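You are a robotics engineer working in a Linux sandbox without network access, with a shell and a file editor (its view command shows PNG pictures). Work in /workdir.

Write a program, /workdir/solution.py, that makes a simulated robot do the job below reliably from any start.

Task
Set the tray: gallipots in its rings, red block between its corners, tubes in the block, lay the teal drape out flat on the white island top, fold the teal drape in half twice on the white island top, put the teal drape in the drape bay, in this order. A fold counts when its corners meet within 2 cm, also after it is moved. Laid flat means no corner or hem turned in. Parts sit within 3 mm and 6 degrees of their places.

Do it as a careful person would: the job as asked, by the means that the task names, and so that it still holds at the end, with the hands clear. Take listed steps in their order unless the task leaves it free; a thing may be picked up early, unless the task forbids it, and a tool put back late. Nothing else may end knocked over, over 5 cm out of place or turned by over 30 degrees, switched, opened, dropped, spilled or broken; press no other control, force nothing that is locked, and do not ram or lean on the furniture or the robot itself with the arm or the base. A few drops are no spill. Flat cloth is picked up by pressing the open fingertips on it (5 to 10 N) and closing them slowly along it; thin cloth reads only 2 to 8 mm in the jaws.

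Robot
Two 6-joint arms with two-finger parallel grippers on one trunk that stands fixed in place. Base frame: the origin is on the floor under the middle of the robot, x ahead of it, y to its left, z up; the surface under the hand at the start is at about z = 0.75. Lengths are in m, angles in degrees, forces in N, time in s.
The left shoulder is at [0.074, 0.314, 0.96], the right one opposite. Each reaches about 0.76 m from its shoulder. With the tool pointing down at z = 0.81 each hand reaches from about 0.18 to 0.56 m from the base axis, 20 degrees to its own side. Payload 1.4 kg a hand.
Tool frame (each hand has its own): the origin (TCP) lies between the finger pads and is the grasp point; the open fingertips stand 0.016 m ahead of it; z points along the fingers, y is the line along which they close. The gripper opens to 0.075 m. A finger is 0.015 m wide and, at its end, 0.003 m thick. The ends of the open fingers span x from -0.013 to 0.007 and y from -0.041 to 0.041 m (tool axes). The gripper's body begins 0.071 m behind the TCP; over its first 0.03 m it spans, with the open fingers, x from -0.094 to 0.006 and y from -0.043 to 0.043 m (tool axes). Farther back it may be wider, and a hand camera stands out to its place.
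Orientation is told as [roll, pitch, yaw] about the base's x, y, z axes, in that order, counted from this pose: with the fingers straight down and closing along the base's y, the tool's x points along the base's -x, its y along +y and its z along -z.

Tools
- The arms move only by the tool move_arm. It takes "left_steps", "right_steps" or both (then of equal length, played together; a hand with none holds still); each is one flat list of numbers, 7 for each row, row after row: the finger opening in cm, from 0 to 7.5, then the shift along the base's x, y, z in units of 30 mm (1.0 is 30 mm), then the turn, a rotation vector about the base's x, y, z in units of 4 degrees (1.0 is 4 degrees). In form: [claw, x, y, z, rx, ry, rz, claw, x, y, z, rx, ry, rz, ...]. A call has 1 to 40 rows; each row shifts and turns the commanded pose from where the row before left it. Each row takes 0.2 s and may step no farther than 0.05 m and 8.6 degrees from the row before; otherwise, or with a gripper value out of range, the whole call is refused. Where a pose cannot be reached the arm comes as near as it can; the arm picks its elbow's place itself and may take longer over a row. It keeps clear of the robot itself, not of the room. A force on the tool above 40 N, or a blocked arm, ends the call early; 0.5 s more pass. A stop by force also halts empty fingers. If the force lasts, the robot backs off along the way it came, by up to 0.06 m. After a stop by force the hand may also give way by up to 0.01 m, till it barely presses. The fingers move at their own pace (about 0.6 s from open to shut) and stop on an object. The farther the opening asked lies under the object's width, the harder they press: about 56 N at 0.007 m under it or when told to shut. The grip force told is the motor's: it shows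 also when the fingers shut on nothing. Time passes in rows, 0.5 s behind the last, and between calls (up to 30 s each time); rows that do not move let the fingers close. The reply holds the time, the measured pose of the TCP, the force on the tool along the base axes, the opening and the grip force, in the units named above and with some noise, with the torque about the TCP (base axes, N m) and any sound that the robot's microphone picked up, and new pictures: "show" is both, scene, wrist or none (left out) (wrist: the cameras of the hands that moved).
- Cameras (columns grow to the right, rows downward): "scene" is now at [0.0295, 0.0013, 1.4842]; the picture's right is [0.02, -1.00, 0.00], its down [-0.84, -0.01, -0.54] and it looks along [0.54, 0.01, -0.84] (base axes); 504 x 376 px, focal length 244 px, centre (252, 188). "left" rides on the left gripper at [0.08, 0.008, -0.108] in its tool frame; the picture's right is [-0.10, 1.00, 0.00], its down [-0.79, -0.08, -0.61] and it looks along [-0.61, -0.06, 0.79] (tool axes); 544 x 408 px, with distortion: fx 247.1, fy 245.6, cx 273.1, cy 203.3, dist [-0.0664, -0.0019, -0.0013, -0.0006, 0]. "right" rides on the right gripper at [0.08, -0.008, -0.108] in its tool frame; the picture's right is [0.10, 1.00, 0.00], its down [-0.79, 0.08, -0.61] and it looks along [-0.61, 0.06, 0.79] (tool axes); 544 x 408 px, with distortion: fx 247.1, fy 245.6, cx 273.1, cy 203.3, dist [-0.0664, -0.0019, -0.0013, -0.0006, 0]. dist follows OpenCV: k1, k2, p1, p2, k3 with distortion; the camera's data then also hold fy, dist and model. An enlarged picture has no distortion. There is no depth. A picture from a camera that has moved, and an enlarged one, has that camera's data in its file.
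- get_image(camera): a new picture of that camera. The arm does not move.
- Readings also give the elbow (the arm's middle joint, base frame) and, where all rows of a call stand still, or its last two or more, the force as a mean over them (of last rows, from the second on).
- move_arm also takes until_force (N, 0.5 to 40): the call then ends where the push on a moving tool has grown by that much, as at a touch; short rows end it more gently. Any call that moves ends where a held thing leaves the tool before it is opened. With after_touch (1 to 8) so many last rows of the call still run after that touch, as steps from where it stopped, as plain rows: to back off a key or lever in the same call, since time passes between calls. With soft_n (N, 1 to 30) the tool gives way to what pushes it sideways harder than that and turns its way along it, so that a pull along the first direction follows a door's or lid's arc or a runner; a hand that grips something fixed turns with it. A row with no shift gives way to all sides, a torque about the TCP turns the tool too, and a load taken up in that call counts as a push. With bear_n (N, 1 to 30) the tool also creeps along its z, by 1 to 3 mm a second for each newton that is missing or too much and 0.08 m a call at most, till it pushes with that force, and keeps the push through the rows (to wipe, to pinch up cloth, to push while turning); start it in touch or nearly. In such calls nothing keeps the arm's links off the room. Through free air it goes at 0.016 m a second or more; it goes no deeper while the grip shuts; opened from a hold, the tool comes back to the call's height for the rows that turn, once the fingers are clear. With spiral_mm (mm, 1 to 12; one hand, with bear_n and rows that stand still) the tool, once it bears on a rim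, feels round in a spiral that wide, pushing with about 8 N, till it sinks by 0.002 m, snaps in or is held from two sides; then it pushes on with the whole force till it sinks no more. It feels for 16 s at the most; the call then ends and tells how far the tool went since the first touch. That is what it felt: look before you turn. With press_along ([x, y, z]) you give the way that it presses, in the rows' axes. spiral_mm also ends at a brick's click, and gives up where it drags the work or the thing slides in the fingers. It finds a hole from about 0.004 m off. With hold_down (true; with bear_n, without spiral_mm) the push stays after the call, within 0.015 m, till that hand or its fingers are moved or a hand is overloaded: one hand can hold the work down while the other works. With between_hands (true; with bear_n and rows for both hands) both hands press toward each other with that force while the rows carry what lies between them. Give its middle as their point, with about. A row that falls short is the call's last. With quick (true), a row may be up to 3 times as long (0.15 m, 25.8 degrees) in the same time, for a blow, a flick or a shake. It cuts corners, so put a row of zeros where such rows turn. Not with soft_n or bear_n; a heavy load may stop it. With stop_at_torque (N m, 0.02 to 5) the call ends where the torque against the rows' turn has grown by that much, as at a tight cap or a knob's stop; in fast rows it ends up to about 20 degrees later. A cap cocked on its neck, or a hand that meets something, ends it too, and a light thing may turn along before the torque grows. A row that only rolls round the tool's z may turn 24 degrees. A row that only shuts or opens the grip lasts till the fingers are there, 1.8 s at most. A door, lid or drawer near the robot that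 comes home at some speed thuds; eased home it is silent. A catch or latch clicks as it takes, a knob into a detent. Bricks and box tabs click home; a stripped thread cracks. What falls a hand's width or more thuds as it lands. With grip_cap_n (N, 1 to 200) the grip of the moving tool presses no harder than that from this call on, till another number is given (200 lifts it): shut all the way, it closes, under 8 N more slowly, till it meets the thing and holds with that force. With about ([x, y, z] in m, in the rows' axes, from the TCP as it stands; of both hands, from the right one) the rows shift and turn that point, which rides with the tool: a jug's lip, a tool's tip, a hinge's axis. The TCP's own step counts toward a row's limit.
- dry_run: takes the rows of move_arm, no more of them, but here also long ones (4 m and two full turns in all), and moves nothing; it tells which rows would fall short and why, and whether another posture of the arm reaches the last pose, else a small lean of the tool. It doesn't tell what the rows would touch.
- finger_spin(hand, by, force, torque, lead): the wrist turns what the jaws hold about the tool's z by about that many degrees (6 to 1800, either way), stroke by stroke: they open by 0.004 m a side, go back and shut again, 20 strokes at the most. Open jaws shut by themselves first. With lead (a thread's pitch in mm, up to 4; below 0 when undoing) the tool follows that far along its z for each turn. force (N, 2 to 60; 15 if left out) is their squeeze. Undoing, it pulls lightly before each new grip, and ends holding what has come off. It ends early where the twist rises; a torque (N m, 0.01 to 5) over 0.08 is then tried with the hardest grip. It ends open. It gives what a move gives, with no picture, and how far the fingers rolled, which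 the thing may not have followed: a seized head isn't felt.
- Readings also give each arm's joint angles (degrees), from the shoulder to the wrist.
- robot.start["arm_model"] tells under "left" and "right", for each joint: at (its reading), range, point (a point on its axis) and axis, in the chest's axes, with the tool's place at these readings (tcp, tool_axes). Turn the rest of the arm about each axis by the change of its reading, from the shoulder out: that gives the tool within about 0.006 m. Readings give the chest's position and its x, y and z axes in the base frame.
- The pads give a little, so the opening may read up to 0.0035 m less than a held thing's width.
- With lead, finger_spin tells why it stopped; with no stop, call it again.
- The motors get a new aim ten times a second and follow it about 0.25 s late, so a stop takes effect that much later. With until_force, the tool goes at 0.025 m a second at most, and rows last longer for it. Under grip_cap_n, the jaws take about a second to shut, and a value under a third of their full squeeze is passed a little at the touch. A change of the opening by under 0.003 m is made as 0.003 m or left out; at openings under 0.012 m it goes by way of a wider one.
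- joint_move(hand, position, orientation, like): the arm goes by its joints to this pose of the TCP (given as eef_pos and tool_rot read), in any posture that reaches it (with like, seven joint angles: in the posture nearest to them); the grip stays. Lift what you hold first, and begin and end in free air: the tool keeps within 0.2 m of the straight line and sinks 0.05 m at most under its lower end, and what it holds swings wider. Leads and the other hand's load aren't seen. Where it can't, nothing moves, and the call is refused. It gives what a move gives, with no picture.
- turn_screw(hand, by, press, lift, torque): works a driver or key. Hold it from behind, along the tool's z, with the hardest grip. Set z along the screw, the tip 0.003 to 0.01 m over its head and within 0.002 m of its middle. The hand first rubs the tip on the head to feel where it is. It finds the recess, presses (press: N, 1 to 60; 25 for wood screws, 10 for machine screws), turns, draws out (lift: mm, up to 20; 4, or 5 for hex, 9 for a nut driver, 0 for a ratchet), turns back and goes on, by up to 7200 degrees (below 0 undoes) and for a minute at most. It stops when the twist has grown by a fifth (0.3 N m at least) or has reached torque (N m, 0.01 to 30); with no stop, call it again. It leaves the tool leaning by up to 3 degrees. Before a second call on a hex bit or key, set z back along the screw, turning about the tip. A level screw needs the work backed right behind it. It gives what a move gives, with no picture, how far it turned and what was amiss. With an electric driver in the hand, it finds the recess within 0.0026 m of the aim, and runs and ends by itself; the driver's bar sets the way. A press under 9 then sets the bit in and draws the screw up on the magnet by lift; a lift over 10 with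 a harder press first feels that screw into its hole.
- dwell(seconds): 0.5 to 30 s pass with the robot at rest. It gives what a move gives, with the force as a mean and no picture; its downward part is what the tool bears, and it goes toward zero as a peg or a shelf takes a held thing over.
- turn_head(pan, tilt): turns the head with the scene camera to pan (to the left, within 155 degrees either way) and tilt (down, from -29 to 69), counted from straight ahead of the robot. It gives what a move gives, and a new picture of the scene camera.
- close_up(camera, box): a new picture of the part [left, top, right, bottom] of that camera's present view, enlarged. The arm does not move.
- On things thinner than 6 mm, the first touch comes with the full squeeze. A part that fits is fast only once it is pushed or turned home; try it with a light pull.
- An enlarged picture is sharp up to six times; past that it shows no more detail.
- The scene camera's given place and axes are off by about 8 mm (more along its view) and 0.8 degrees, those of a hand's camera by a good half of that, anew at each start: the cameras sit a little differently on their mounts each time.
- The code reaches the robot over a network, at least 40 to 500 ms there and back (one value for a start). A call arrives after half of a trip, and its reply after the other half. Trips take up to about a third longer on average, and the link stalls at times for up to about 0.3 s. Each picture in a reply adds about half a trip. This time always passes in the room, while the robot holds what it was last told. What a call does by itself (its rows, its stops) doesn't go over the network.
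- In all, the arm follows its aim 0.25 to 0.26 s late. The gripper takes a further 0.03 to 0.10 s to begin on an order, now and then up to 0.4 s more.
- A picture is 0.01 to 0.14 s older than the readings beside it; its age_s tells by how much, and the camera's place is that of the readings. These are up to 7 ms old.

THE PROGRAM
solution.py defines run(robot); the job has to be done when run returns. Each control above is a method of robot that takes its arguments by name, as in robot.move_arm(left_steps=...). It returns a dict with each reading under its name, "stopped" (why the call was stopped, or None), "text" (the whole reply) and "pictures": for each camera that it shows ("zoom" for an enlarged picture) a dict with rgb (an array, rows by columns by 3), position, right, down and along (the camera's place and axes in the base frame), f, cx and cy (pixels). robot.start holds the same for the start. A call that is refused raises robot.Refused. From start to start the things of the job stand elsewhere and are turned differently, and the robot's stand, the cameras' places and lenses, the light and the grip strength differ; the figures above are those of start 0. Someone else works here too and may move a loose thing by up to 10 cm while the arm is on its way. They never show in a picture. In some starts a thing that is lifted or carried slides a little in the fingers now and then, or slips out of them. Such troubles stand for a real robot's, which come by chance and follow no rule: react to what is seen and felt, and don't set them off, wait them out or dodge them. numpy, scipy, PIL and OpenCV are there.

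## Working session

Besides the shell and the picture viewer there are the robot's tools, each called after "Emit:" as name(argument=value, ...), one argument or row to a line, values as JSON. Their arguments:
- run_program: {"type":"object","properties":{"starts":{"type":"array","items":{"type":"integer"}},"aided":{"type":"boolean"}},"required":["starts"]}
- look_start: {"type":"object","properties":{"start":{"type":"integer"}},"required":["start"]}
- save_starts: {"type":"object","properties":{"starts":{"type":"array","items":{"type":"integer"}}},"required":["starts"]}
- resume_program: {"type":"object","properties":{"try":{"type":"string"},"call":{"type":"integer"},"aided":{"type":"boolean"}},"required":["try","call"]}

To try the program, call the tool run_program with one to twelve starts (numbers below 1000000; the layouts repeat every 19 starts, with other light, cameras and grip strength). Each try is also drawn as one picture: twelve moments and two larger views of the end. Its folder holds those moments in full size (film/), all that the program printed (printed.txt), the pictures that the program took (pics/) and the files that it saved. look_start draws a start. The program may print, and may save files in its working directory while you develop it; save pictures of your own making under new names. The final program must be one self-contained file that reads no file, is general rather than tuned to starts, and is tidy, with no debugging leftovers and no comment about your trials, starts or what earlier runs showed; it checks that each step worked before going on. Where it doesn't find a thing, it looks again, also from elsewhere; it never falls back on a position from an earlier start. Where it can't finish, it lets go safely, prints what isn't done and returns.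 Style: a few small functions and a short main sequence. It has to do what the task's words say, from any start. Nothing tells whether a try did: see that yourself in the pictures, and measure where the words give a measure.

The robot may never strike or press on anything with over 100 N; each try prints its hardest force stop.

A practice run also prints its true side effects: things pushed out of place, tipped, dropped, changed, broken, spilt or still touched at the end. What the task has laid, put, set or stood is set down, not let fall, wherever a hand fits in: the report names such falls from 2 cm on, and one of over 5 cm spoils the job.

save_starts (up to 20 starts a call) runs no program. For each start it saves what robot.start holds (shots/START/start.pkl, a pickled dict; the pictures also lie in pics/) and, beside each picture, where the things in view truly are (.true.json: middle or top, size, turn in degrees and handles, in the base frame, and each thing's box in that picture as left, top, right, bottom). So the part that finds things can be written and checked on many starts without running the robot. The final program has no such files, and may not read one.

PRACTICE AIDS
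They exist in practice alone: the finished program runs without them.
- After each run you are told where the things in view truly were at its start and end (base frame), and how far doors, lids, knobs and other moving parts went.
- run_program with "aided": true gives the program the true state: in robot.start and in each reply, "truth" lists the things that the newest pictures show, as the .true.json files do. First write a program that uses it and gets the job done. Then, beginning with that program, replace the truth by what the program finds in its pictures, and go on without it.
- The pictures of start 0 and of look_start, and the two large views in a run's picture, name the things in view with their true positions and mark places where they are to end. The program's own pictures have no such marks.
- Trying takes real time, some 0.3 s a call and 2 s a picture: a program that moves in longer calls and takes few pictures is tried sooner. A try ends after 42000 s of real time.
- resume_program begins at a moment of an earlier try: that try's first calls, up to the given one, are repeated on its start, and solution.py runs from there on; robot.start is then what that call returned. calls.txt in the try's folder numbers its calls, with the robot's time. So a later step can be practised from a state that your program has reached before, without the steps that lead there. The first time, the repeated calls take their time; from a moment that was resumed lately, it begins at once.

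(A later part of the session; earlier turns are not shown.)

```bash
cd /workdir; cat > solution.py <<'E'
import numpy as np, pickle, time
from scipy.spatial.transform import Rotation as Rot
def show(r):
    print(r['text']); print('--')
def run(robot):
    print([a for a in dir(robot) if not a.startswith('_')])
    print(robot.start.keys())
    r=robot.move_arm(right_steps=[7.5,-0.3,-1.5,0.2,0,0,0]*10)
    show(r); print(r.keys())
    r=robot.move_arm(right_steps=[7.5,0,0,0,0,0,0]*2)
    show(r)
    r=robot.move_arm(right_steps=[7.5,0,0,0,0,0,0]*2,show='both')
    show(r)
    for box in ([110,150,260,262],[115,160,199,223],[115,200,199,263],[150,200,250,275],[250,150,410,270]):
        r=robot.close_up(camera='scene',box=box)
        print(r['text']); print({k:(v if k!='rgb' else v.shape) for k,v in r['pictures']['zoom'].items()})
    r=robot.dry_run(left_steps=[7.5,5,-20,-6,0,0,0])
    print(r)
    r=robot.move_arm(left_steps=[7.5,0.5,-1.0,-0.2,0,0,0]*10,show='both')
    show(r)
    r=robot.close_up(camera='left',box=[136,50,408,254])
    print(r['text']); print({k:(v if k!='rgb' else v.shape) for k,v in r['pictures']['zoom'].items()})
    print(r.get('truth'))
    r=robot.move_arm(left_steps=[7.5,0.2,1.0,0,0,0,0]*6,show='both')
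    show(r)
    print(r.get('truth'))
E
```

```text
(no output)
```

Emit:
run_program(
  starts=[0],
  aided=true,
)

```text
start 0: the program ran to its end; ended at 12 s after 12 calls; force stops 0; side effects: none; picture: runs/002_start0/film.png
truly, at the start (base frame, m): steel gallipot middle [0.287, 0.375, 0.765], turned -32.0 degrees; steel gallipot middle [0.36, 0.375, 0.765], turned -90.0 degrees; red tube block middle [0.425, 0.362, 0.764], turned -100.0 degrees; flushing tube middle [0.519, 0.37, 0.794], turned -107.0 degrees; flushing tube middle [0.561, 0.357, 0.794], turned -107.0 degrees; teal drape middle [0.434, -0.245, 0.756], its own corners [[0.354, -0.088, 0.751], [0.28, -0.433, 0.751], [0.496, -0.38, 0.751], [0.569, -0.05, 0.751]], 48% lying open; white island top top [0.475, -0.165, 0.75], turned -90.0 degrees; drape bay top [0.486, 0.18, 0.754], turned -90.0 degrees; transfer tray middle [0.428, 0.18, 0.76], turned -90.0 degrees; island labels drawer middle [0.36, 0.115, 0.617], slid to 0.0 (shut 0.0, open 0.361); white tube stand middle [0.54, 0.363, 0.763], turned -107.0 degrees
truly, at the end (base frame, m): steel gallipot middle [0.287, 0.375, 0.765], turned -32.0 degrees; steel gallipot middle [0.36, 0.375, 0.765], turned -90.0 degrees; red tube block middle [0.425, 0.362, 0.764], turned -100.0 degrees; flushing tube middle [0.519, 0.37, 0.794], turned -107.0 degrees; flushing tube middle [0.561, 0.357, 0.794], turned -107.0 degrees; teal drape middle [0.434, -0.245, 0.756], its own corners [[0.354, -0.088, 0.751], [0.28, -0.433, 0.751], [0.496, -0.38, 0.751], [0.569, -0.05, 0.751]], 48% lying open; white island top top [0.475, -0.165, 0.75], turned -90.0 degrees; drape bay top [0.486, 0.18, 0.754], turned -90.0 degrees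; white tube stand middle [0.54, 0.363, 0.763], turned -107.0 degrees; transfer tray middle [0.428, 0.18, 0.76], turned -90.0 degrees; island labels drawer middle [0.36, 0.115, 0.617], slid to 0.0 (shut 0.0, open 0.361); yellow carry incubator lid middle [0.329, -0.905, 0.913], turned to -0.0 degrees (shut 0.0, open 95.0); island denuding drawer middle [0.36, -0.495, 0.617], slid to 0.0 (shut 0.0, open 0.361)
truly, parts that move: island labels drawer slides from 0 (shut) to 361 (open) mm: 0 at the start, 0 to 0 on the way, 0 at the end; island denuding drawer slides from 0 (shut) to 361 (open) mm: 0 at the start, 0 to 0 on the way, 0 at the end; yellow carry incubator lid turns from 0 (shut) to 95 (open) degrees: -0 at the start, -0 to -0 on the way, -0 at the end
ce: [-1.5, 1.5, -2.3]
right_torque: [-0.06, 0.05, -0.01]
right_width: 0.0749
right_grasp_force: 0.0
right_joint angles: [-50.8, -3.3, 0.0, 97.8, 84.2, 90.2, -50.9]
right_elbow: [0.0628, -0.304, 1.224]
left joints allow a turn about the tool's z of: [110.0, -130.0]
chest position: [-0.0, 0.0, 0.9602]
chest axes: [[1.0, 0.0, 0.0], [0.0, 1.0, 0.0], [0.0, 0.0, 1.0]]
head pan, tilt: [1.0, 57.1]
--
[{'name': 'steel gallipot', 'centre': [0.287, 0.375, 0.765], 'size': [0.042, 0.042, 0.03], 'yaw': -32.0, 'tilt': 0, 'foot_top_z': [0.75, 0.78]}, {'name': 'steel gallipot', 'centre': [0.36, 0.375, 0.765], 'size': [0.042, 0.042, 0.03], 'yaw': -90.0, 'tilt': 0, 'foot_top_z': [0.75, 0.78]}, {'name': 'red tube block', 'centre': [0.425, 0.362, 0.764], 'size': [0.06, 0.032, 0.028], 'yaw': -100.0, 'tilt': 0, 'foot_top_z': [0.75, 0.778]}, {'name': 'flushing tube', 'centre': [0.519, 0.37, 0.794], 'size': [0.018, 0.018, 0.08], 'yaw': -107.0, 'tilt': 0, 'foot_top_z': [0.754, 0.834]}, {'name': 'flushing tube', 'centre': [0.561, 0.357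, 0.794], 'size': [0.018, 0.018, 0.08], 'yaw': -107.0, 'tilt': 0, 'foot_top_z': [0.754, 0.834]}, {'name': 'teal drape', 'centre': [0.434, -0.245, 0.756], 'corners': [[0.354, -0.088, 0.751], [0.28, -0.433, 0.751], [0.496, -0.38, 0.751], [0.569, -0.05, 0.751]], 'top_z': 0.772, 'own_corners': [[0.354, -0.088, 0.751], [0.28, -0.433, 0.751], [0.496, -0.38, 0.751], [0.569, -0.05, 0.751]], 'lies_open': 0.48}, {'name': 'white island top', 'top': [0.475, -0.165, 0.75], 'size': [1.21, 0.53], 'yaw': -90.0}, {'name': 'drape bay', 'top': [0.486, 0.18, 0.754], 'size': [0.25, 0.244], 'yaw': -90.0}, {'name': 'white tube stand', 'centre': [0.54, 0.363, 0.763], 'size': [0.052, 0.084, 0.026], 'yaw': -107.0, 'tilt': 0, 'foot_top_z': [0.75, 0.776]}, {'name': 'transfer tray', 'centre': [0.428, 0.18, 0.76], 'size': [0.26, 0.37, 0.02], 'yaw': -90.0, 'tilt': 0, 'foot_top_z': [0.75, 0.77]}, {'name': 'island labels drawer', 'centre': [0.36, 0.115, 0.617], 'handles': [[0.2, 0.115, 0.707]], 'moves': 'slides', 'axis': [-1.0, 0.0, 0.0], 'now': 0.0, 'shut_open': [0.0, 0.361]}, {'name': 'yellow carry incubator lid', 'centre': [0.329, -0.905, 0.913], 'handles': [[0.41, -0.845, 0.946]], 'moves': 'turns', 'axis': [0.0, -1.0, 0.0], 'pivot': [0.215, -0.905, 0.901], 'now': -0.0, 'shut_open': [0.0, 95.0]}, {'name': 'island denuding drawer', 'centre': [0.36, -0.495, 0.617], 'handles': [[0.2, -0.495, 0.707]], 'moves': 'slides', 'axis': [-1.0, 0.0, 0.0], 'now': 0.0, 'shut_open': [0.0, 0.361]}]
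```

```bash
cd /workdir; ls runs/002_start0 runs/002_start0/*/; cut -c1-600 runs/002_start0/printed.txt; cat runs/002_start0/calls.txt | cut -c1-200
```

```text
runs/002_start0:
calls.txt
film
film.png
pics
printed.txt
solution.py

runs/002_start0/film/:
00_0s.png
01_0s.png
02_5s.png
03_5s.png
04_5s.png
05_9s.png
06_9s.png
07_11s.png
08_11s.png
09_11s.png
10_12s.png
11_12s.png

runs/002_start0/pics/:
000_left.json
000_left.png
000_right.json
000_right.png
000_scene.json
000_scene.png
003_right.json
003_right.png
003_scene.json
003_scene.png
004_zoom.json
004_zoom.png
005_zoom.json
005_zoom.png
006_zoom.json
006_zoom.png
007_zoom.json
007_zoom.png
008_zoom.json
008_zoom.png
010_left.json
010_left.png
010_scene.json
010_scene.png
011_zoom.json
011_zoom.png
012_left.json
012_left.png
012_scene.json
012_scene.png
['Refused', 'start']
dict_keys(['stopped', 'text', 'time', 'left_eef_pos', 'left_tool_rot', 'left_contact_force', 'left_torque', 'left_width', 'left_grasp_force', 'left_joint angles', 'left_elbow', 'right_eef_pos', 'right_tool_rot', 'right_contact_force', 'right_torque', 'right_width', 'right_grasp_force', 'right_joint angles', 'right_elbow', 'chest position', 'chest axes', 'head pan, tilt', 'truth', 'pictures', 'arm_model'])
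time: 2.6
left_eef_pos: [0.2186, 0.5089, 0.9623]
left_tool_rot: [0.4, 0.8, 0.2]
left_contact_force: [0.0, -0.4, -0.3]
left_torque: [-0.03, 0.04, -0.02]
left_width: 0.0749
left_grasp_force: 0.0
left_joint angles: [-45.4, 4.6, 0.0, 104.0, 71.7, 90.9, -45.2]
left_elbow: [0.0889, 0.3291, 1.2229]
right_eef_pos: [0.1791, -0.5008, 1.0233]
right_tool_rot: [-1.0, -0.6, 0.1]
right_contact_force: [-3.0, 3.6, -4.0]
right_torque: [-0.1, 0.01, -0.02]
right_width: 0.0749
right_grasp_force: 0.0
right_joint angles: [-50.8, -3.3, 0.0, 97.8, 84.4, 90.2, -50.9]
right_elbow: [0.0628, -0.304, 1.224]
right joints allow a turn about the tool's z of: [180.0, -60.0]
chest position: [-0.0, 0.0, 0.9602]
chest axes: [[1.0, 0.0, 0.0], [0.0, 1.0, 0.0], [0.0, 0.0, 1.0]]
head pan, tilt: [1.0, 57.1]
--
dict_keys(['stopped', 'text', 'time', 'left_eef_pos', 'left_tool_rot', 'left_contact_force', 'left_torque', 'left_width', 'left_grasp_force', 'left_joint angles', 'left_elbow', 'right_eef_pos', 'right_tool_rot', 'right_contact_force', 'right_torque', 'right_width', 'right_grasp_force', 'right_joint angles', 'right_elbow', "right joints allow a turn about the tool's z of", 'chest position', 'chest axes', 'head pan, tilt', 'truth', 'pictures'])
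time: 3.7
left_eef_pos: [0.2186, 0.5089, 0.9623]
left_tool_rot: [0.4, 0.8, 0.2]
left_contact_force: [0.0, -0.1, 0.0]
left_mean force: [0.16, -0.28, 0.06]
left_torque: [0.05, 0.02, 0.0]
left_width: 0.0749
left_grasp_force: 0.0
left_joint angles: [-45.4, 4.6, 0.0, 104.0, 71.7, 90.9, -45.2]
left_elbow: [0.0889, 0.3291, 1.2229]
right_eef_pos: [0.1793, -0.5012, 1.0233]
right_tool_rot: [-1.1, -0.6, 0.1]
right_contact_force: [-0.6, 2.1, -2.7]
right_mean force: [-1.7, 2.33, -2.48]
right_torque: [-0.11, 0.01, -0.03]
right_width: 0.0749
right_grasp_force: 0.0
right_joint angles: [-50.8, -3.3, 0.0, 97.8, 84.2, 90.2, -50.9]
right_elbow: [0.0628, -0.304, 1.224]
right joints allow a turn about the tool's z of: [180.0, -60.0]
chest position: [-0.0, 0.0, 0.9602]
chest axes: [[1.0, 0.0, 0.0], [0.0, 1.0, 0.0], [0.0, 0.0, 1.0]]
head pan, tilt: [1.0, 57.1]
--
time: 4.9
left_eef_pos: [0.2186, 0.5089, 0.9623]
left_tool_rot: [0.4, 0.8, 0.2]
left_contact_force: [0.3, 0.2, -0.1]
left_mean force: [0.08, -0.1, -0.23]
left_torque: [-0.02, -0.02, 0.0]
left_width: 0.0749
left_grasp_force: 0.0
left_joint angles: [-45.4, 4.6, 0.0, 104.0, 71.7, 90.9, -45.2]
left_elbow: [0.0889, 0.3291, 1.2229]
right_eef_pos: [0.1793, -0.5011, 1.0233]
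right_tool_rot: [-1.1, -0.6, 0.1]
right_contact_force: [-1.7, 1.2, -2.5]
right_mean force: [-0.95, 1.94, -2.1]
right_torque: [-0.1, 0.0, -0.05]
right_width: 0.0749
right_grasp_force: 0.0
right_joint angles: [-50.8, -3.3, 0.0, 97.8, 84.2, 90.2, -50.9]
right_elbow: [0.0628, -0.304, 1.224]
right joints allow a turn about the tool's z of: [180.0, -60.0]
chest position: [-0.0, 0.0, 0.9602]
chest axes: [[1.0, 0.0, 0.0], [0.0, 1.0, 0.0], [0.0, 0.0, 1.0]]
head pan, tilt: [1.0, 57.1]
--
3.36 times; it has an f, cx and cy of its own
{'position': array([2.9500e-02, 1.3000e-03, 1.4842e+00]), 'right': array([ 0.017 , -0.9999,  0.    ]), 'down': array([-0.8396, -0.0143, -0.543 ]), 'along': array([ 0.5429,  0.0092, -0.8397]), 'f': 819.4, 'cx': 476.9, 'cy': 127.6, 'age_s': 0.104, 'rgb': (376, 504, 3)}
5.97 times; it has an f, cx and cy of its own
{'position': array([2.9500e-02, 1.3000e-03, 1.4842e+00]), 'right': array([ 0.017 , -0.9999,  0.    ]), 'down': array([-0.8396, -0.0143, -0.543 ]), 'along': array([ 0.5429,  0.0092, -0.8397]), 'f': 1456.8, 'cx': 819.0, 'cy': 167.1, 'age_s': 0.12, 'rgb': (376, 504, 3)}
5.97 times; it has an f, cx and cy of its own
{'position': array([2.9500e-02, 1.3000e-03, 1.4842e+00]), 'right': array([ 0.017 , -0.9999,  0.    ]), 'down': array([-0.8396, -0.0143, -0.543 ]), 'along': array([ 0.5429,  0.0092, -0.8397]), 'f': 1456.8, 'cx': 819.0, 'cy': -71.6, 'age_s': 0.126, 'rgb': (376, 504, 3)}
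5.01 times; it has an f, cx and cy of its own
{'position': array([2.9500e-02, 1.3000e-03, 1.4842e+00]), 'right': array([ 0.017 , -0.9999,  0.    ]), 'down': array([-0.8396, -0.0143, -0.543 ]), 'along': array([ 0.5429,  0.0092, -0.8397]), 'f': 1223.7, 'cx': 512.7, 'cy': -60.2, 'age_s': 0.109, 'rgb': (376, 504, 3)}
3.13 times; it has an f, cx and cy of its own
{'position': array([2.9500e-02, 1.3000e-03, 1.4842e+00]), 'right': array([ 0.017 , -0.9999,  0.    ]), 'down': array([-0.8396, -0.0143, -0.543 ]), 'along': array([ 0.5429,  0.0092, -0.8397]), 'f': 764.8, 'cx': 7.6, 'cy': 119.1, 'age_s': 0.101, 'rgb': (376, 504, 3)}
{'stopped': None, 'text': 'every row is in reach', 'every row is in reach': '', 'truth': [{'name': 'steel gallipot', 'centre': [0.287, 0.375, 0.765], 'size': [0.042, 0.042, 0.03], 'yaw': -32.0, 'tilt': 0, 'foot_top_z': [0.75, 0.78]}, {'name': 'steel gallipot', 'centre': [0.36, 0.375, 0.765], 'size': [0.042, 0.042, 0.03], 'yaw': -90.0, 'tilt': 0, 'foot_top_z': [0.75, 0.78]}, {'name': 'red tube block', 'centre': [0.425, 0.362, 0.764], 'size': [0.06, 0.032, 0.028], 'yaw': -100.0, 'tilt': 0, 'foot_top_z': [0.75, 0.778]}, {'name': 'flushing tube', 'centre': [0.519, 0.37, 0.794], 'size': [0.018, 0.0
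time: 9.2
left_eef_pos: [0.3639, 0.2105, 0.9046]
left_tool_rot: [-0.2, 0.9, 0.1]
left_contact_force: [-6.0, 1.6, -1.1]
left_torque: [-0.03, 0.06, -0.04]
left_width: 0.0749
left_grasp_force: 0.0
left_joint angles: [14.2, 21.8, 0.0, 96.0, 63.1, 89.6, 14.3]
left_elbow: [0.1738, 0.2711, 1.2052]
right_eef_pos: [0.1793, -0.5012, 1.0233]
right_tool_rot: [-1.1, -0.6, 0.1]
right_contact_force: [-1.3, 3.1, -3.4]
right_torque: [-0.08, 0.03, 0.03]
right_width: 0.0749
right_grasp_force: 0.1
right_joint angles: [-50.8, -3.3, 0.0, 97.8, 84.2, 90.2, -50.9]
right_elbow: [0.0628, -0.304, 1.224]
left joints allow a turn about the tool's z of: [140.0, -100.0]
chest position: [-0.0, 0.0, 0.9602]
chest axes: [[1.0, 0.0, 0.0], [0.0, 1.0, 0.0], [0.0, 0.0, 1.0]]
head pan, tilt: [1.0, 57.1]
--
1.90 times; it has an f, cx and cy of its own
{'position': array([0.2861, 0.2182, 1.0142]), 'right': array([ 0.0956,  0.9955, -0.0041]), 'down': array([ 0.7967, -0.074 ,  0.5997]), 'along': array([ 0.5967, -0.0606, -0.8002]), 'f': 469.3, 'cx': 273.8, 'cy': 309.0, 'age_s': 0.112, 'rgb': (410, 544, 3)}
[{'name': 'steel gallipot', 'centre': [0.287, 0.375, 0.765], 'size': [0.042, 0.042, 0.03], 'yaw': -32.0, 'tilt': 0, 'foot_top_z': [0.75, 0.78]}, {'name': 'steel gallipot', 'centre': [0.36, 0.375, 0.765], 'size': [0.042, 0.042, 0.03], 'yaw': -90.0, 'tilt': 0, 'foot_top_z': [0.75, 0.78]}, {'name': 'red tube block', 'centre': [0.425, 0.362, 0.764], 'size': [0.06, 0.032, 0.028], 'yaw': -100.0, 'tilt': 0, 'foot_top_z': [0.75, 0.778]}, {'name': 'flushing tube', 'centre': [0.519, 0.37, 0.794], 'size': [0.018, 0.018, 0.08], 'yaw': -107.0, 'tilt': 0, 'foot_top_z': [0.754, 0.834]}, {'name': 'flushing tu
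time: 11.5
left_eef_pos: [0.4038, 0.387, 0.9038]
left_tool_rot: [0.2, 0.1, 0.5]
left_contact_force: [-7.1, -2.4, -2.2]
left_torque: [0.0, -0.1, 0.04]
left_width: 0.0749
left_grasp_force: 0.1
left_joint angles: [-12.6, 29.5, 0.0, 84.8, 65.9, 90.2, -12.1]
left_elbow: [0.2061, 0.333, 1.1901]
right_eef_pos: [0.1794, -0.5011, 1.0233]
right_tool_rot: [-1.1, -0.6, 0.1]
right_contact_force: [-1.5, 1.5, -2.3]
right_torque: [-0.06, 0.05, -0.01]
right_width: 0.0749
right_grasp_force: 0.0
right_joint angles: [-50.8, -3.3, 0.0, 97.8, 84.2, 90.2, -50.9]
right_elbow: [0.0628, -0.304, 1.224]
left joints allow a turn about the tool's z of: [110.0, -130.0]
chest position: [-0.0, 0.0, 0.9602]
chest axes: [[1.0, 0.0, 0.0], [0.0, 1.0, 0.0], [0.0, 0.0, 1.0]]
head pan, tilt: [1.0, 57.1]
--
[{'name': 'steel gallipot', 'centre': [0.287, 0.375, 0.765], 'size': [0.042, 0.042, 0.03], 'yaw': -32.0, 'tilt': 0, 'foot_top_z': [0.75, 0.78]}, {'name': 'steel gallipot', 'centre': [0.36, 0.375, 0.765], 'size': [0.042, 0.042, 0.03], 'yaw': -90.0, 'tilt': 0, 'foot_top_z': [0.75, 0.78]}, {'name': 'red tube block', 'centre': [0.425, 0.362, 0.764], 'size': [0.06, 0.032, 0.028], 'yaw': -100.0, 'tilt': 0, 'foot_top_z': [0.75, 0.778]}, {'name': 'flushing tube', 'centre': [0.519, 0.37, 0.794], 'size': [0.018, 0.018, 0.08], 'yaw': -107.0, 'tilt': 0, 'foot_top_z': [0.754, 0.834]}, {'name': 'flushing tu
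1 2.6 s move_arm
2 3.7 s move_arm
3 4.9 s move_arm
4 5.2 s close_up
5 5.5 s close_up
6 5.7 s close_up
7 5.9 s close_up
8 6.2 s close_up
9 6.5 s dry_run
10 9.2 s move_arm
11 9.5 s close_up
12 11.5 s move_arm
```

View /workdir/runs/002_start0/film.png

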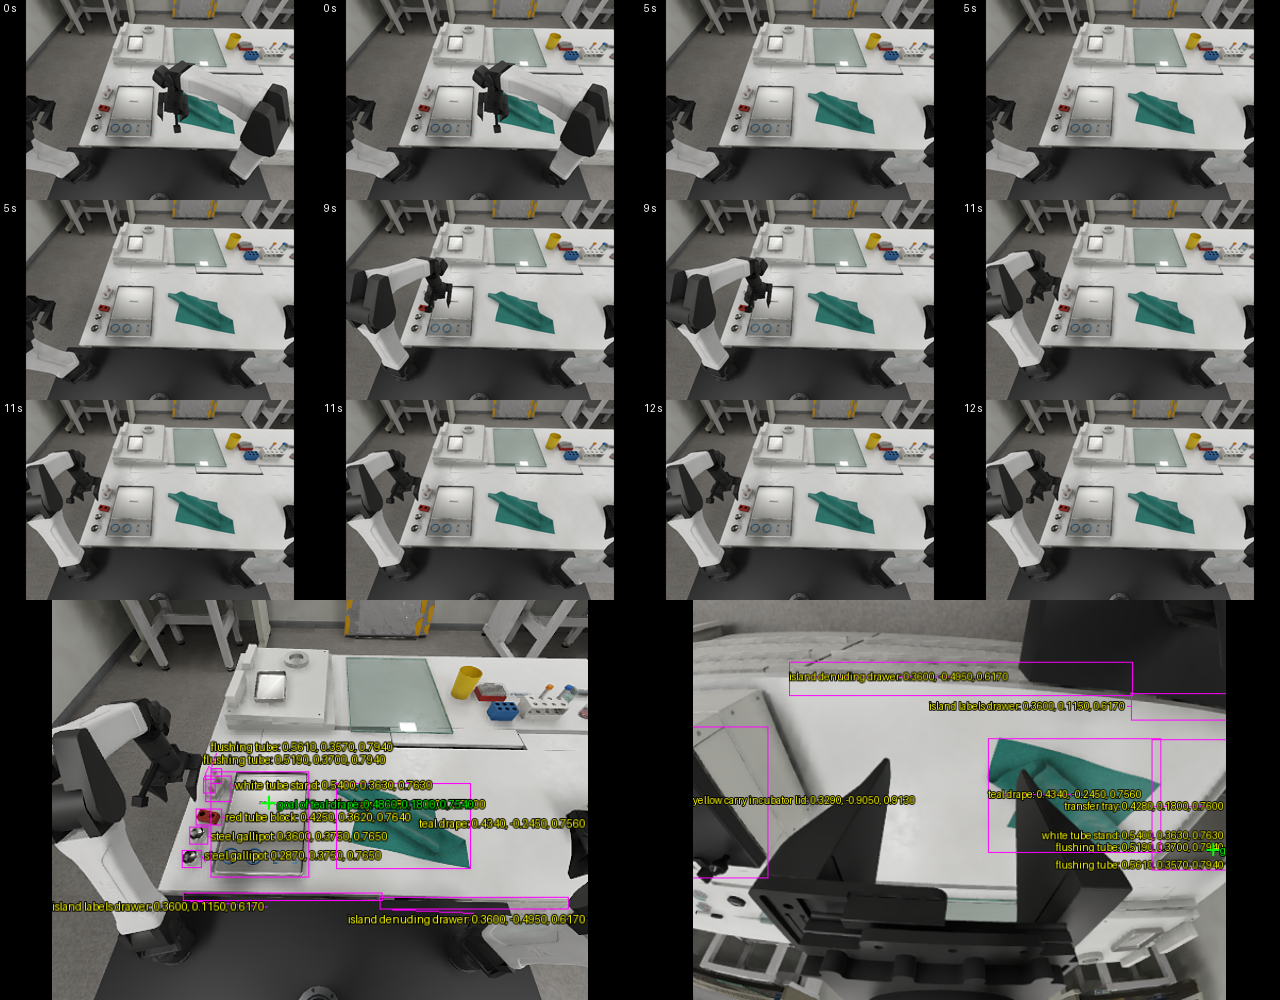

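```bash
cd /workdir; cat > tmp/mont.py <<'E'
import sys,cv2,numpy as np
# usage: mont.py out cols scale files...
out,cols,sc=sys.argv[1],int(sys.argv[2]),float(sys.argv[3])
ims=[]
for f in sys.argv[4:]:
    im=cv2.imread(f)
    im=cv2.resize(im,None,fx=sc,fy=sc,interpolation=cv2.INTER_AREA if sc<1 else cv2.INTER_CUBIC)
    p=f.split('/')
    lab=p[-1][:-4] if len(p)<3 else p[1].replace('start','s')+' '+p[-1][:-4]
    cv2.putText(im,lab,(3,12),0,0.45,(0,0,255),1)
    ims.append(im)
h=max(i.shape[0] for i in ims); w=max(i.shape[1] for i in ims)
rows=-(-len(ims)//cols)
M=np.zeros((rows*h,cols*w,3),np.uint8)
for k,im in enumerate(ims):
    r,c=divmod(k,cols); M[r*h:r*h+im.shape[0],c*w:c*w+im.shape[1]]=im
cv2.imwrite(out,M)
E
cd runs/002_start0/pics; python3 /workdir/tmp/mont.py /workdir/tmp/a.png 3 1 004_zoom.png 005_zoom.png 006_zoom.png 007_zoom.png 008_zoom.png 010_scene.png 010_left.png 011_zoom.png 012_left.png
```

```text
(no output)
```

View /workdir/tmp/a.png

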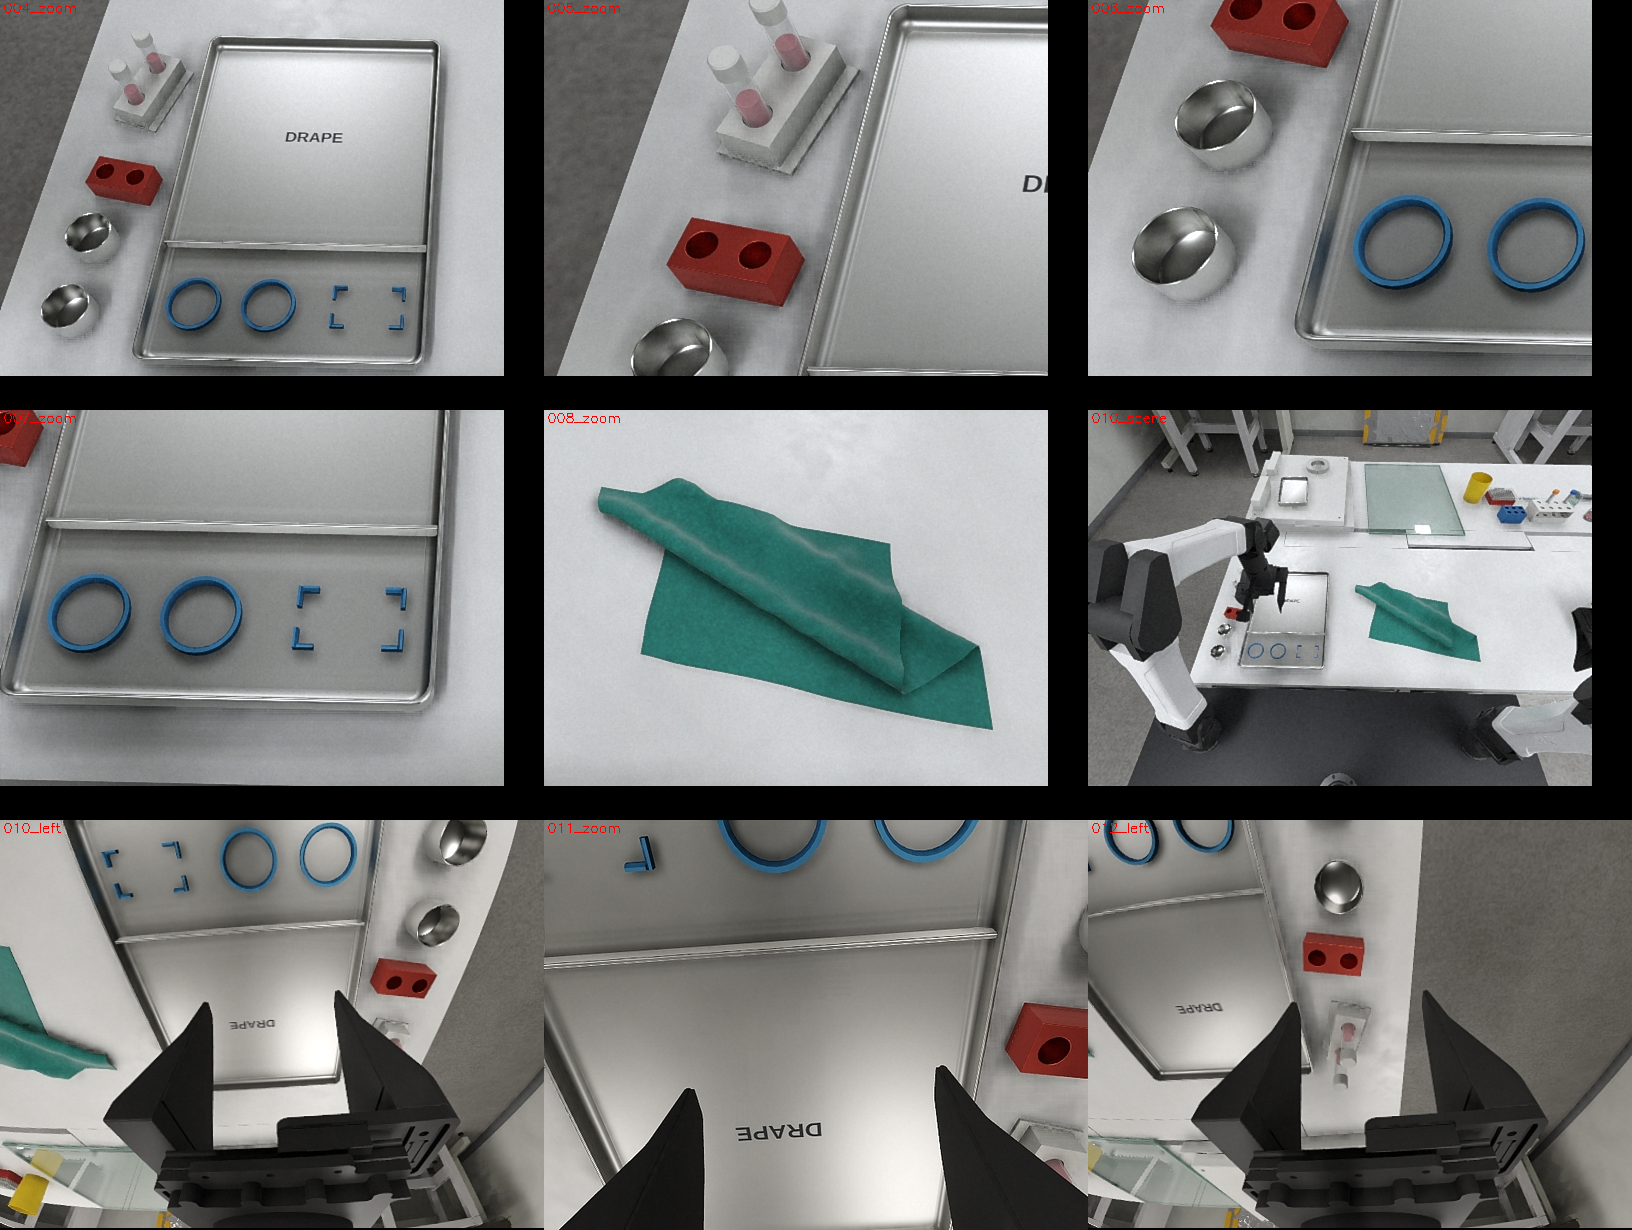

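```bash
cd /workdir; cat > tmp/util.py <<'E'
import json,cv2,numpy as np
def load(path):
    p=json.load(open(path[:-4]+'.json')); p={k:(np.array(v,float) if isinstance(v,list) else v) for k,v in p.items()}
    p['rgb']=cv2.imread(path)[:,:,::-1].copy(); return p
def proj(p,X):
    X=np.asarray(X,float); d=X-p['position']
    x=d@p['right']/(d@p['along']); y=d@p['down']/(d@p['along'])
    if 'dist' in p:
        k1,k2,p1,p2,k3=p['dist']; r2=x*x+y*y; k=1+k1*r2+k2*r2*r2
        x,y=x*k+2*p1*x*y+p2*(r2+2*x*x),y*k+p1*(r2+2*y*y)+2*p2*x*y
    return np.stack([p['cx']+p['f']*x,p['cy']+p.get('fy',p['f'])*y],-1)
def back(p,uv,z):
    uv=np.asarray(uv,float)
    d=p['along']+((uv[...,0]-p['cx'])/p['f'])[...,None]*p['right']+((uv[...,1]-p['cy'])/p['f'])[...,None]*p['down']
    return p['position']+d*((z-p['position'][2])/d[...,2])[...,None]
def top(p,x0,x1,y0,y1,z,res,grid=0.02):
    xs=np.arange(x1,x0,-res); ys=np.arange(y1,y0,-res)
    X,Y=np.meshgrid(xs,ys,indexing='ij')
    uv=proj(p,np.stack([X,Y,np.full_like(X,z)],-1)).astype(np.float32)-0.5
    im=cv2.remap(p['rgb'][:,:,::-1].copy(),uv[...,0],uv[...,1],cv2.INTER_CUBIC)
    if grid:
        for x in np.arange(np.ceil(x0/grid)*grid,x1,grid):
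            r=int(round((x1-x)/res)); cv2.line(im,(0,r),(8,r),(0,0,255),1); cv2.putText(im,f'{x:.2f}',(9,r+4),0,0.35,(0,0,255))
        for y in np.arange(np.ceil(y0/grid)*grid,y1,grid):
            c=int(round((y1-y)/res)); cv2.line(im,(c,0),(c,8),(0,0,255),1); cv2.putText(im,f'{y:.2f}',(c-12,18),0,0.3,(0,0,255))
    return im
E
python3 - <<'E'
import sys; sys.path.insert(0,'tmp')
from util import *
d='runs/002_start0/pics/'
a=top(load(d+'007_zoom.png'),0.22,0.40,0.02,0.34,0.757,0.00025)
cv2.imwrite('tmp/a.png',a)
p=load(d+'008_zoom.png')
b=top(p,0.24,0.64,-0.48,-0.0,0.752,0.0006,0.04)
cv2.imwrite('tmp/b.png',b)
pts=np.array([(641,653),(992,729),(979,647),(905,693),(900,600),(890,545),(602,488),(598,509),(665,548)])-[544,410]
P=back(p,pts,0.755); print(P.round(3))
n=np.linalg.norm
print(n(P[0]-P[1]),n(P[1]-P[2]),n(P[2]-P[3]),n(P[3]-P[5]))
E
```

```text
[[ 0.351 -0.085  0.755]
 [ 0.277 -0.422  0.755]
 [ 0.364 -0.434  0.755]
 [ 0.312 -0.346  0.755]
 [ 0.417 -0.365  0.755]
 [ 0.486 -0.37   0.755]
 [ 0.56  -0.049  0.755]
 [ 0.53  -0.044  0.755]
 [ 0.478 -0.118  0.755]]
0.34518624670912706 0.08730587203210174 0.10181748220123277 0.1754761862228737
```

View /workdir/tmp/a.png

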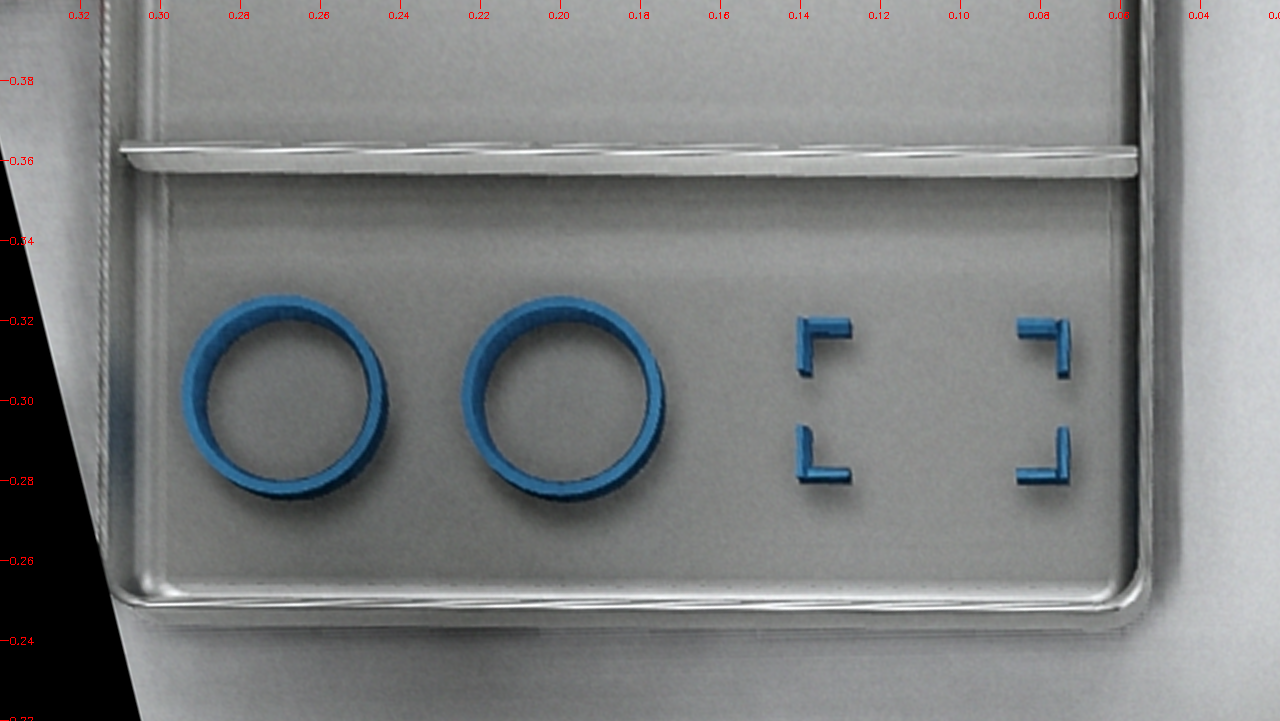

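View /workdir/tmp/b.png

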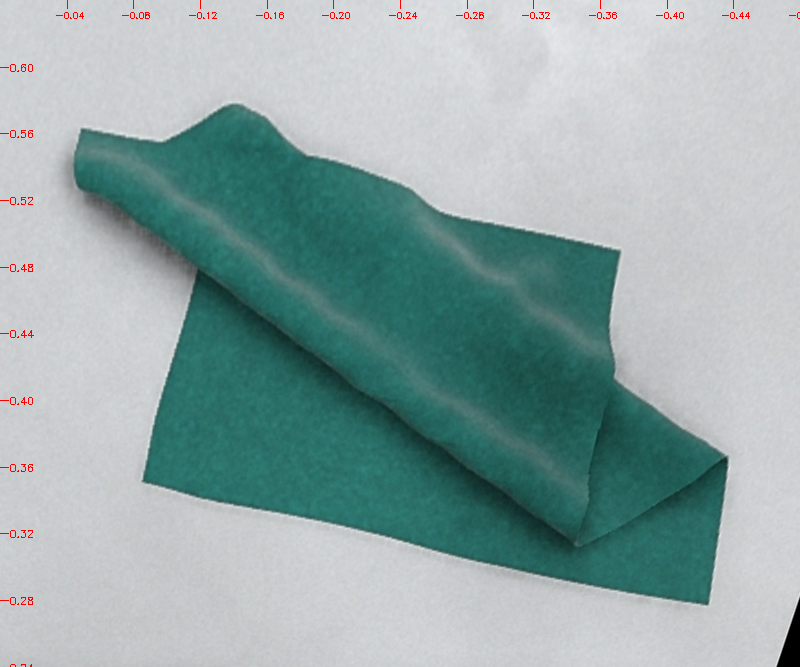

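```bash
cd /workdir; cat > tmp/kin.py <<'E'
import numpy as np,pickle
from scipy.spatial.transform import Rotation as Rot
from scipy.optimize import least_squares
S=pickle.load(open('/workdir/shots/0/start.pkl','rb'))
CH=np.array(S['chest position'])
R0=np.diag([-1.,1,-1])
class K:
    def __init__(s,side):
        m=S['arm_model'][side]; idx=[0,1,3,4,5,6]
        s.at=np.array(m['at'])[idx]; s.rng=np.array(m['range'])[idx]
        s.pt=np.array(m['point'])[idx]+CH; s.ax=np.array(m['axis'])[idx]; s.ax/=np.linalg.norm(s.ax,axis=1)[:,None]
        s.tcp=np.array(m['tcp'])+CH; s.R=np.array(m['tool_axes']).T
    def fk(s,q,allp=False):
        R=np.eye(3); t=np.zeros(3); P=[];A=[]
        for i in range(6):
            P.append(R@s.pt[i]+t); A.append(R@s.ax[i])
            Ri=Rot.from_rotvec(s.ax[i]*np.radians(q[i]-s.at[i])).as_matrix()
            t=t+R@(s.pt[i]-Ri@s.pt[i]); R=R@Ri
        if allp: return R@s.tcp+t,R@s.R,np.array(P),np.array(A)
        return R@s.tcp+t,R@s.R
    def ik(s,p,R,q0=None):
        q=np.array(s.at if q0 is None else q0,float)
        for it in range(60):
            t,Rq,P,A=s.fk(q,True)
            e=np.r_[p-t,0.2*Rot.from_matrix(R@Rq.T).as_rotvec()]
            if np.linalg.norm(e)<1e-4: break
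            J=np.vstack([np.cross(A,t-P).T,0.2*A.T])
            dq=np.degrees(J.T@np.linalg.solve(J@J.T+1e-4*np.eye(6),e))
            dq*=min(1,20/np.abs(dq).max())
            q=np.clip(q+dq,s.rng[:,0],s.rng[:,1])
        return q,np.linalg.norm(e)
def ori(yaw,tilt=0,az=0):
    a=np.radians(az)
    return Rot.from_rotvec(np.radians(tilt)*np.array([np.sin(a),-np.cos(a),0])).as_matrix()@Rot.from_euler('z',yaw,degrees=True).as_matrix()@R0
if __name__=='__main__':
    L=K('left')
    print(L.fk([14.2,21.8,96,63.1,89.6,14.3]))
    q0=np.array([0,0,90,0,90,0.])
    t,R,P,A=L.fk(q0,True); print(t.round(4),R.round(3),P.round(4),A.round(3),sep='\n')
    t,R,P,A=K('right').fk(q0,True); print(t.round(4),R.round(3),P.round(4),A.round(3),sep='\n')
    for tilt in (0,15,30,45,60):
      for z in (0.766,0.85,0.95,1.05,1.15):
        ok=[]
        for r in np.arange(0.08,0.8,0.01):
            q,e=L.ik(np.array([0.06+r,0.3,z]),ori(0,tilt,0),[0,30,90,40,90,0])
            if e<1e-3: ok.append(r)
        print(tilt,z,(round(min(ok),2),round(max(ok),2)) if ok else None)
E
python3 tmp/kin.py
```

```text
(array([0.36376115, 0.21071839, 0.90467874]), array([[-0.99986403, -0.00177252, -0.01678345],
       [-0.00182122,  1.00003034, -0.00293834],
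       [ 0.01682215, -0.00297093, -0.99987809]]))
[0.5653 0.3    1.2402]
[[ 0.  0.  1.]
 [-0.  1.  0.]
 [-1.  0.  0.]]
[[0.06   0.3    0.9193]
 [0.08   0.2999 0.9602]
 [0.08   0.3    1.2242]
 [0.325  0.3    1.2842]
 [0.399  0.3001 1.3237]
 [0.4343 0.3    1.2842]]
[[ 0.  0. -1.]
 [ 0.  1.  0.]
 [ 0.  1.  0.]
 [ 0.  1.  0.]
 [-0.  0.  1.]
 [-1. -0. -0.]]
[ 0.5653 -0.3     1.2403]
[[ 0. -0.  1.]
 [ 0.  1.  0.]
 [-1.  0.  0.]]
[[ 0.06   -0.3     0.9193]
 [ 0.0799 -0.3     0.9602]
 [ 0.08   -0.3     1.2242]
 [ 0.3249 -0.3     1.2843]
 [ 0.399  -0.2999  1.3238]
 [ 0.4342 -0.3     1.2843]]
[[ 0.  0.  1.]
 [-0.  1.  0.]
 [-0.  1. -0.]
 [-0.  1.  0.]
 [ 0.  0. -1.]
 [ 1.  0.  0.]]
0 0.766 (np.float64(0.08), np.float64(0.49))
0 0.85 (np.float64(0.08), np.float64(0.47))
0 0.95 (np.float64(0.08), np.float64(0.41))
0 1.05 None
0 1.15 None
15 0.766 (np.float64(0.11), np.float64(0.55))
15 0.85 (np.float64(0.08), np.float64(0.54))
15 0.95 (np.float64(0.08), np.float64(0.5))
15 1.05 (np.float64(0.12), np.float64(0.41))
15 1.15 None
30 0.766 (np.float64(0.18), np.float64(0.61))
30 0.85 (np.float64(0.08), np.float64(0.6))
30 0.95 (np.float64(0.08), np.float64(0.57))
30 1.05 (np.float64(0.08), np.float64(0.5))
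30 1.15 (np.float64(0.21), np.float64(0.37))
45 0.766 (np.float64(0.25), np.float64(0.67))
45 0.85 (np.float64(0.14), np.float64(0.66))
45 0.95 (np.float64(0.08), np.float64(0.64))
45 1.05 (np.float64(0.08), np.float64(0.58))
45 1.15 (np.float64(0.11), np.float64(0.49))
60 0.766 (np.float64(0.31), np.float64(0.72))
60 0.85 (np.float64(0.28), np.float64(0.72))
60 0.95 (np.float64(0.16), np.float64(0.7))
60 1.05 (np.float64(0.08), np.float64(0.66))
60 1.15 (np.float64(0.08), np.float64(0.58))
```

```bash
cd /workdir; mkdir -p dev; cat > dev/lib0.py <<'E'
import numpy as np, pickle, time, cv2
from scipy.spatial.transform import Rotation as Rot
np.set_printoptions(precision=4,suppress=True,linewidth=200)
R0=np.diag([-1.,1,-1])
BASE={'left':np.array([0.06,0.3]),'right':np.array([0.06,-0.3])}
def ori(yaw,tilt=0,az=0):
    a=np.radians(az)
    return Rot.from_rotvec(np.radians(tilt)*np.array([np.sin(a),-np.cos(a),0])).as_matrix()@Rot.from_euler('z',yaw,degrees=True).as_matrix()@R0
def azim(h,p): d=np.array(p[:2])-BASE[h]; return np.degrees(np.arctan2(d[1],d[0]))
class Bot:
    def __init__(s,robot):
        s.robot=robot; s.r=robot.start; s.cmd={h:s.pose(h) for h in BASE}; s.grip={h:min(7.5,s.r[h+'_width']*100) for h in BASE}; s.log=[]
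        s.truth=s.r.get('truth')
    def pose(s,h):
        return np.array(s.r[h+'_eef_pos']),Rot.from_euler('xyz',s.r[h+'_tool_rot'],degrees=True).as_matrix()@R0
    def sync(s,h): s.cmd[h]=s.pose(h)
    def note(s,r,tag=''):
        s.r=r
        if r.get('truth'): s.truth=r['truth']
        s.log.append(({k:v for k,v in r.items() if k!='pictures'},{h:(c[0].copy(),c[1].copy()) for h,c in s.cmd.items()},tag))
    def path(s,paths,**kw):
        """paths: hand -> list of (p,R,grip) one per row"""
        n=max(len(v) for v in paths.values())
        for i0 in range(0,n,40):
            a={}
            for h,pl in paths.items():
                rows=[]; p,R=s.cmd[h]
                for q,Q,g in pl[i0:i0+40]:
                    rows+=[float(g),*((q-p)/0.03),*(np.degrees(Rot.from_matrix(Q@R.T).as_rotvec())/4)]; p,R=q,Q; s.grip[h]=g
                s.cmd[h]=(np.array(p),R); a[h+'_steps']=[float(x) for x in rows]
            k=dict(kw)
            if i0+40<n: k.pop('show',None)
            r=s.robot.move_arm(**a,**k); s.note(r,str(kw))
            for h in paths:
                print(f"t={r['time']:.1f} {h} cmd",s.cmd[h][0],'at',r[h+'_eef_pos'],r[h+'_tool_rot'],'F',r[h+'_contact_force'],'w',r[h+'_width'],r[h+'_grasp_force'],kw,r['stopped'] or '')
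            extra=[l for l in r['text'].split('\n') if not l.startswith(('time','left','right','chest','head'))]
            if extra: print('   >>',extra)
            if r['stopped']: break
        return r
    def go(s,step=0.04,rstep=7,n=1,hold=0,**kw):
        tg={h:kw.pop(h) for h in list(BASE) if h in kw}
        T={}
        for h,t in tg.items():
            p,R=s.cmd[h]; t=list(t)+[None]*(3-len(t))
            q=p if t[0] is None else np.array(t[0],float); Q=R if t[1] is None else t[1]; g=s.grip[h] if t[2] is None else t[2]
            rv=Rot.from_matrix(Q@R.T).as_rotvec(); T[h]=(p,R,s.grip[h],q,rv,g)
            n=max(n,int(np.ceil(np.linalg.norm(q-p)/step)),int(np.ceil(np.degrees(np.linalg.norm(rv))/rstep)))
        paths={h:[(p+(q-p)*u,Rot.from_rotvec(rv*u).as_matrix()@R,g0+(g-g0)*u) for u in list(np.arange(1,n+1)/n)+[1]*hold] for h,(p,R,g0,q,rv,g) in T.items()}
        return s.path(paths,**kw)
    def thing(s,name): return [t for t in s.truth if t['name']==name]
    def zoom(s,cam,box):
        r=s.robot.close_up(camera=cam,box=[int(b) for b in box])
        if r.get('truth'): s.truth=r['truth']
        return r['pictures']['zoom']
    def drape(s):
        s.zoom('scene',[230,120,450,285])
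        t=s.thing('teal drape')
        if t: print('DRAPE',{k:v for k,v in t[0].items() if k not in('name','corners')}); return np.array(t[0]['own_corners'])
    def save(s): pickle.dump(s.log,open('log.pkl','wb'))
E
cat > dev/e1.py <<'E'
def run(robot):
    b=Bot(robot)
    t0=time.time()
    C=np.array(b.thing('teal drape')[0]['own_corners'])
    A,B,Cc,D=C
    u=(A-Cc); u/=np.linalg.norm(u)
    g=Cc+u*0.03
    yaw=np.degrees(np.arctan2(u[1],u[0]))-90   # closing along the diagonal
    print(yaw)
    R=ori(yaw,10,yaw)
    b.go(right=([g[0],g[1],0.80],R,4.0),show='both')
    b.go(right=([g[0],g[1],0.775],R,4.0),hold=2,show='wrist')
    b.go(right=(None,None,4.0),n=8,bear_n=7,show='both')
    b.go(right=(None,None,0.0),n=10,hold=2,bear_n=7,show='both')
    b.drape()
    b.sync('right')
    p=b.cmd['right'][0]
    b.go(right=(p+[0,0,0.04],None,0),step=0.01,show='both')
    b.drape()
    p=b.cmd['right'][0]
    for k in range(3):
        b.go(right=(p-u*0.04*(k+1),ori(yaw,10+5*k,yaw-10*k),0),step=0.01,show='wrist')
        b.drape()
    b.go(right=(b.cmd['right'][0]-[0,0,0.025],None,0),step=0.01)
    b.go(right=(None,None,4),n=4,show='wrist')
    b.go(right=(b.cmd['right'][0]+[0,0,0.06],None,4),step=0.02)
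    b.go(right=([0.18,-0.5,0.95],ori(0),4))
    b.drape()
    b.save(); print('real',time.time()-t0)
E
cat dev/lib0.py dev/e1.py > solution.py
```

```text
(no output)
```

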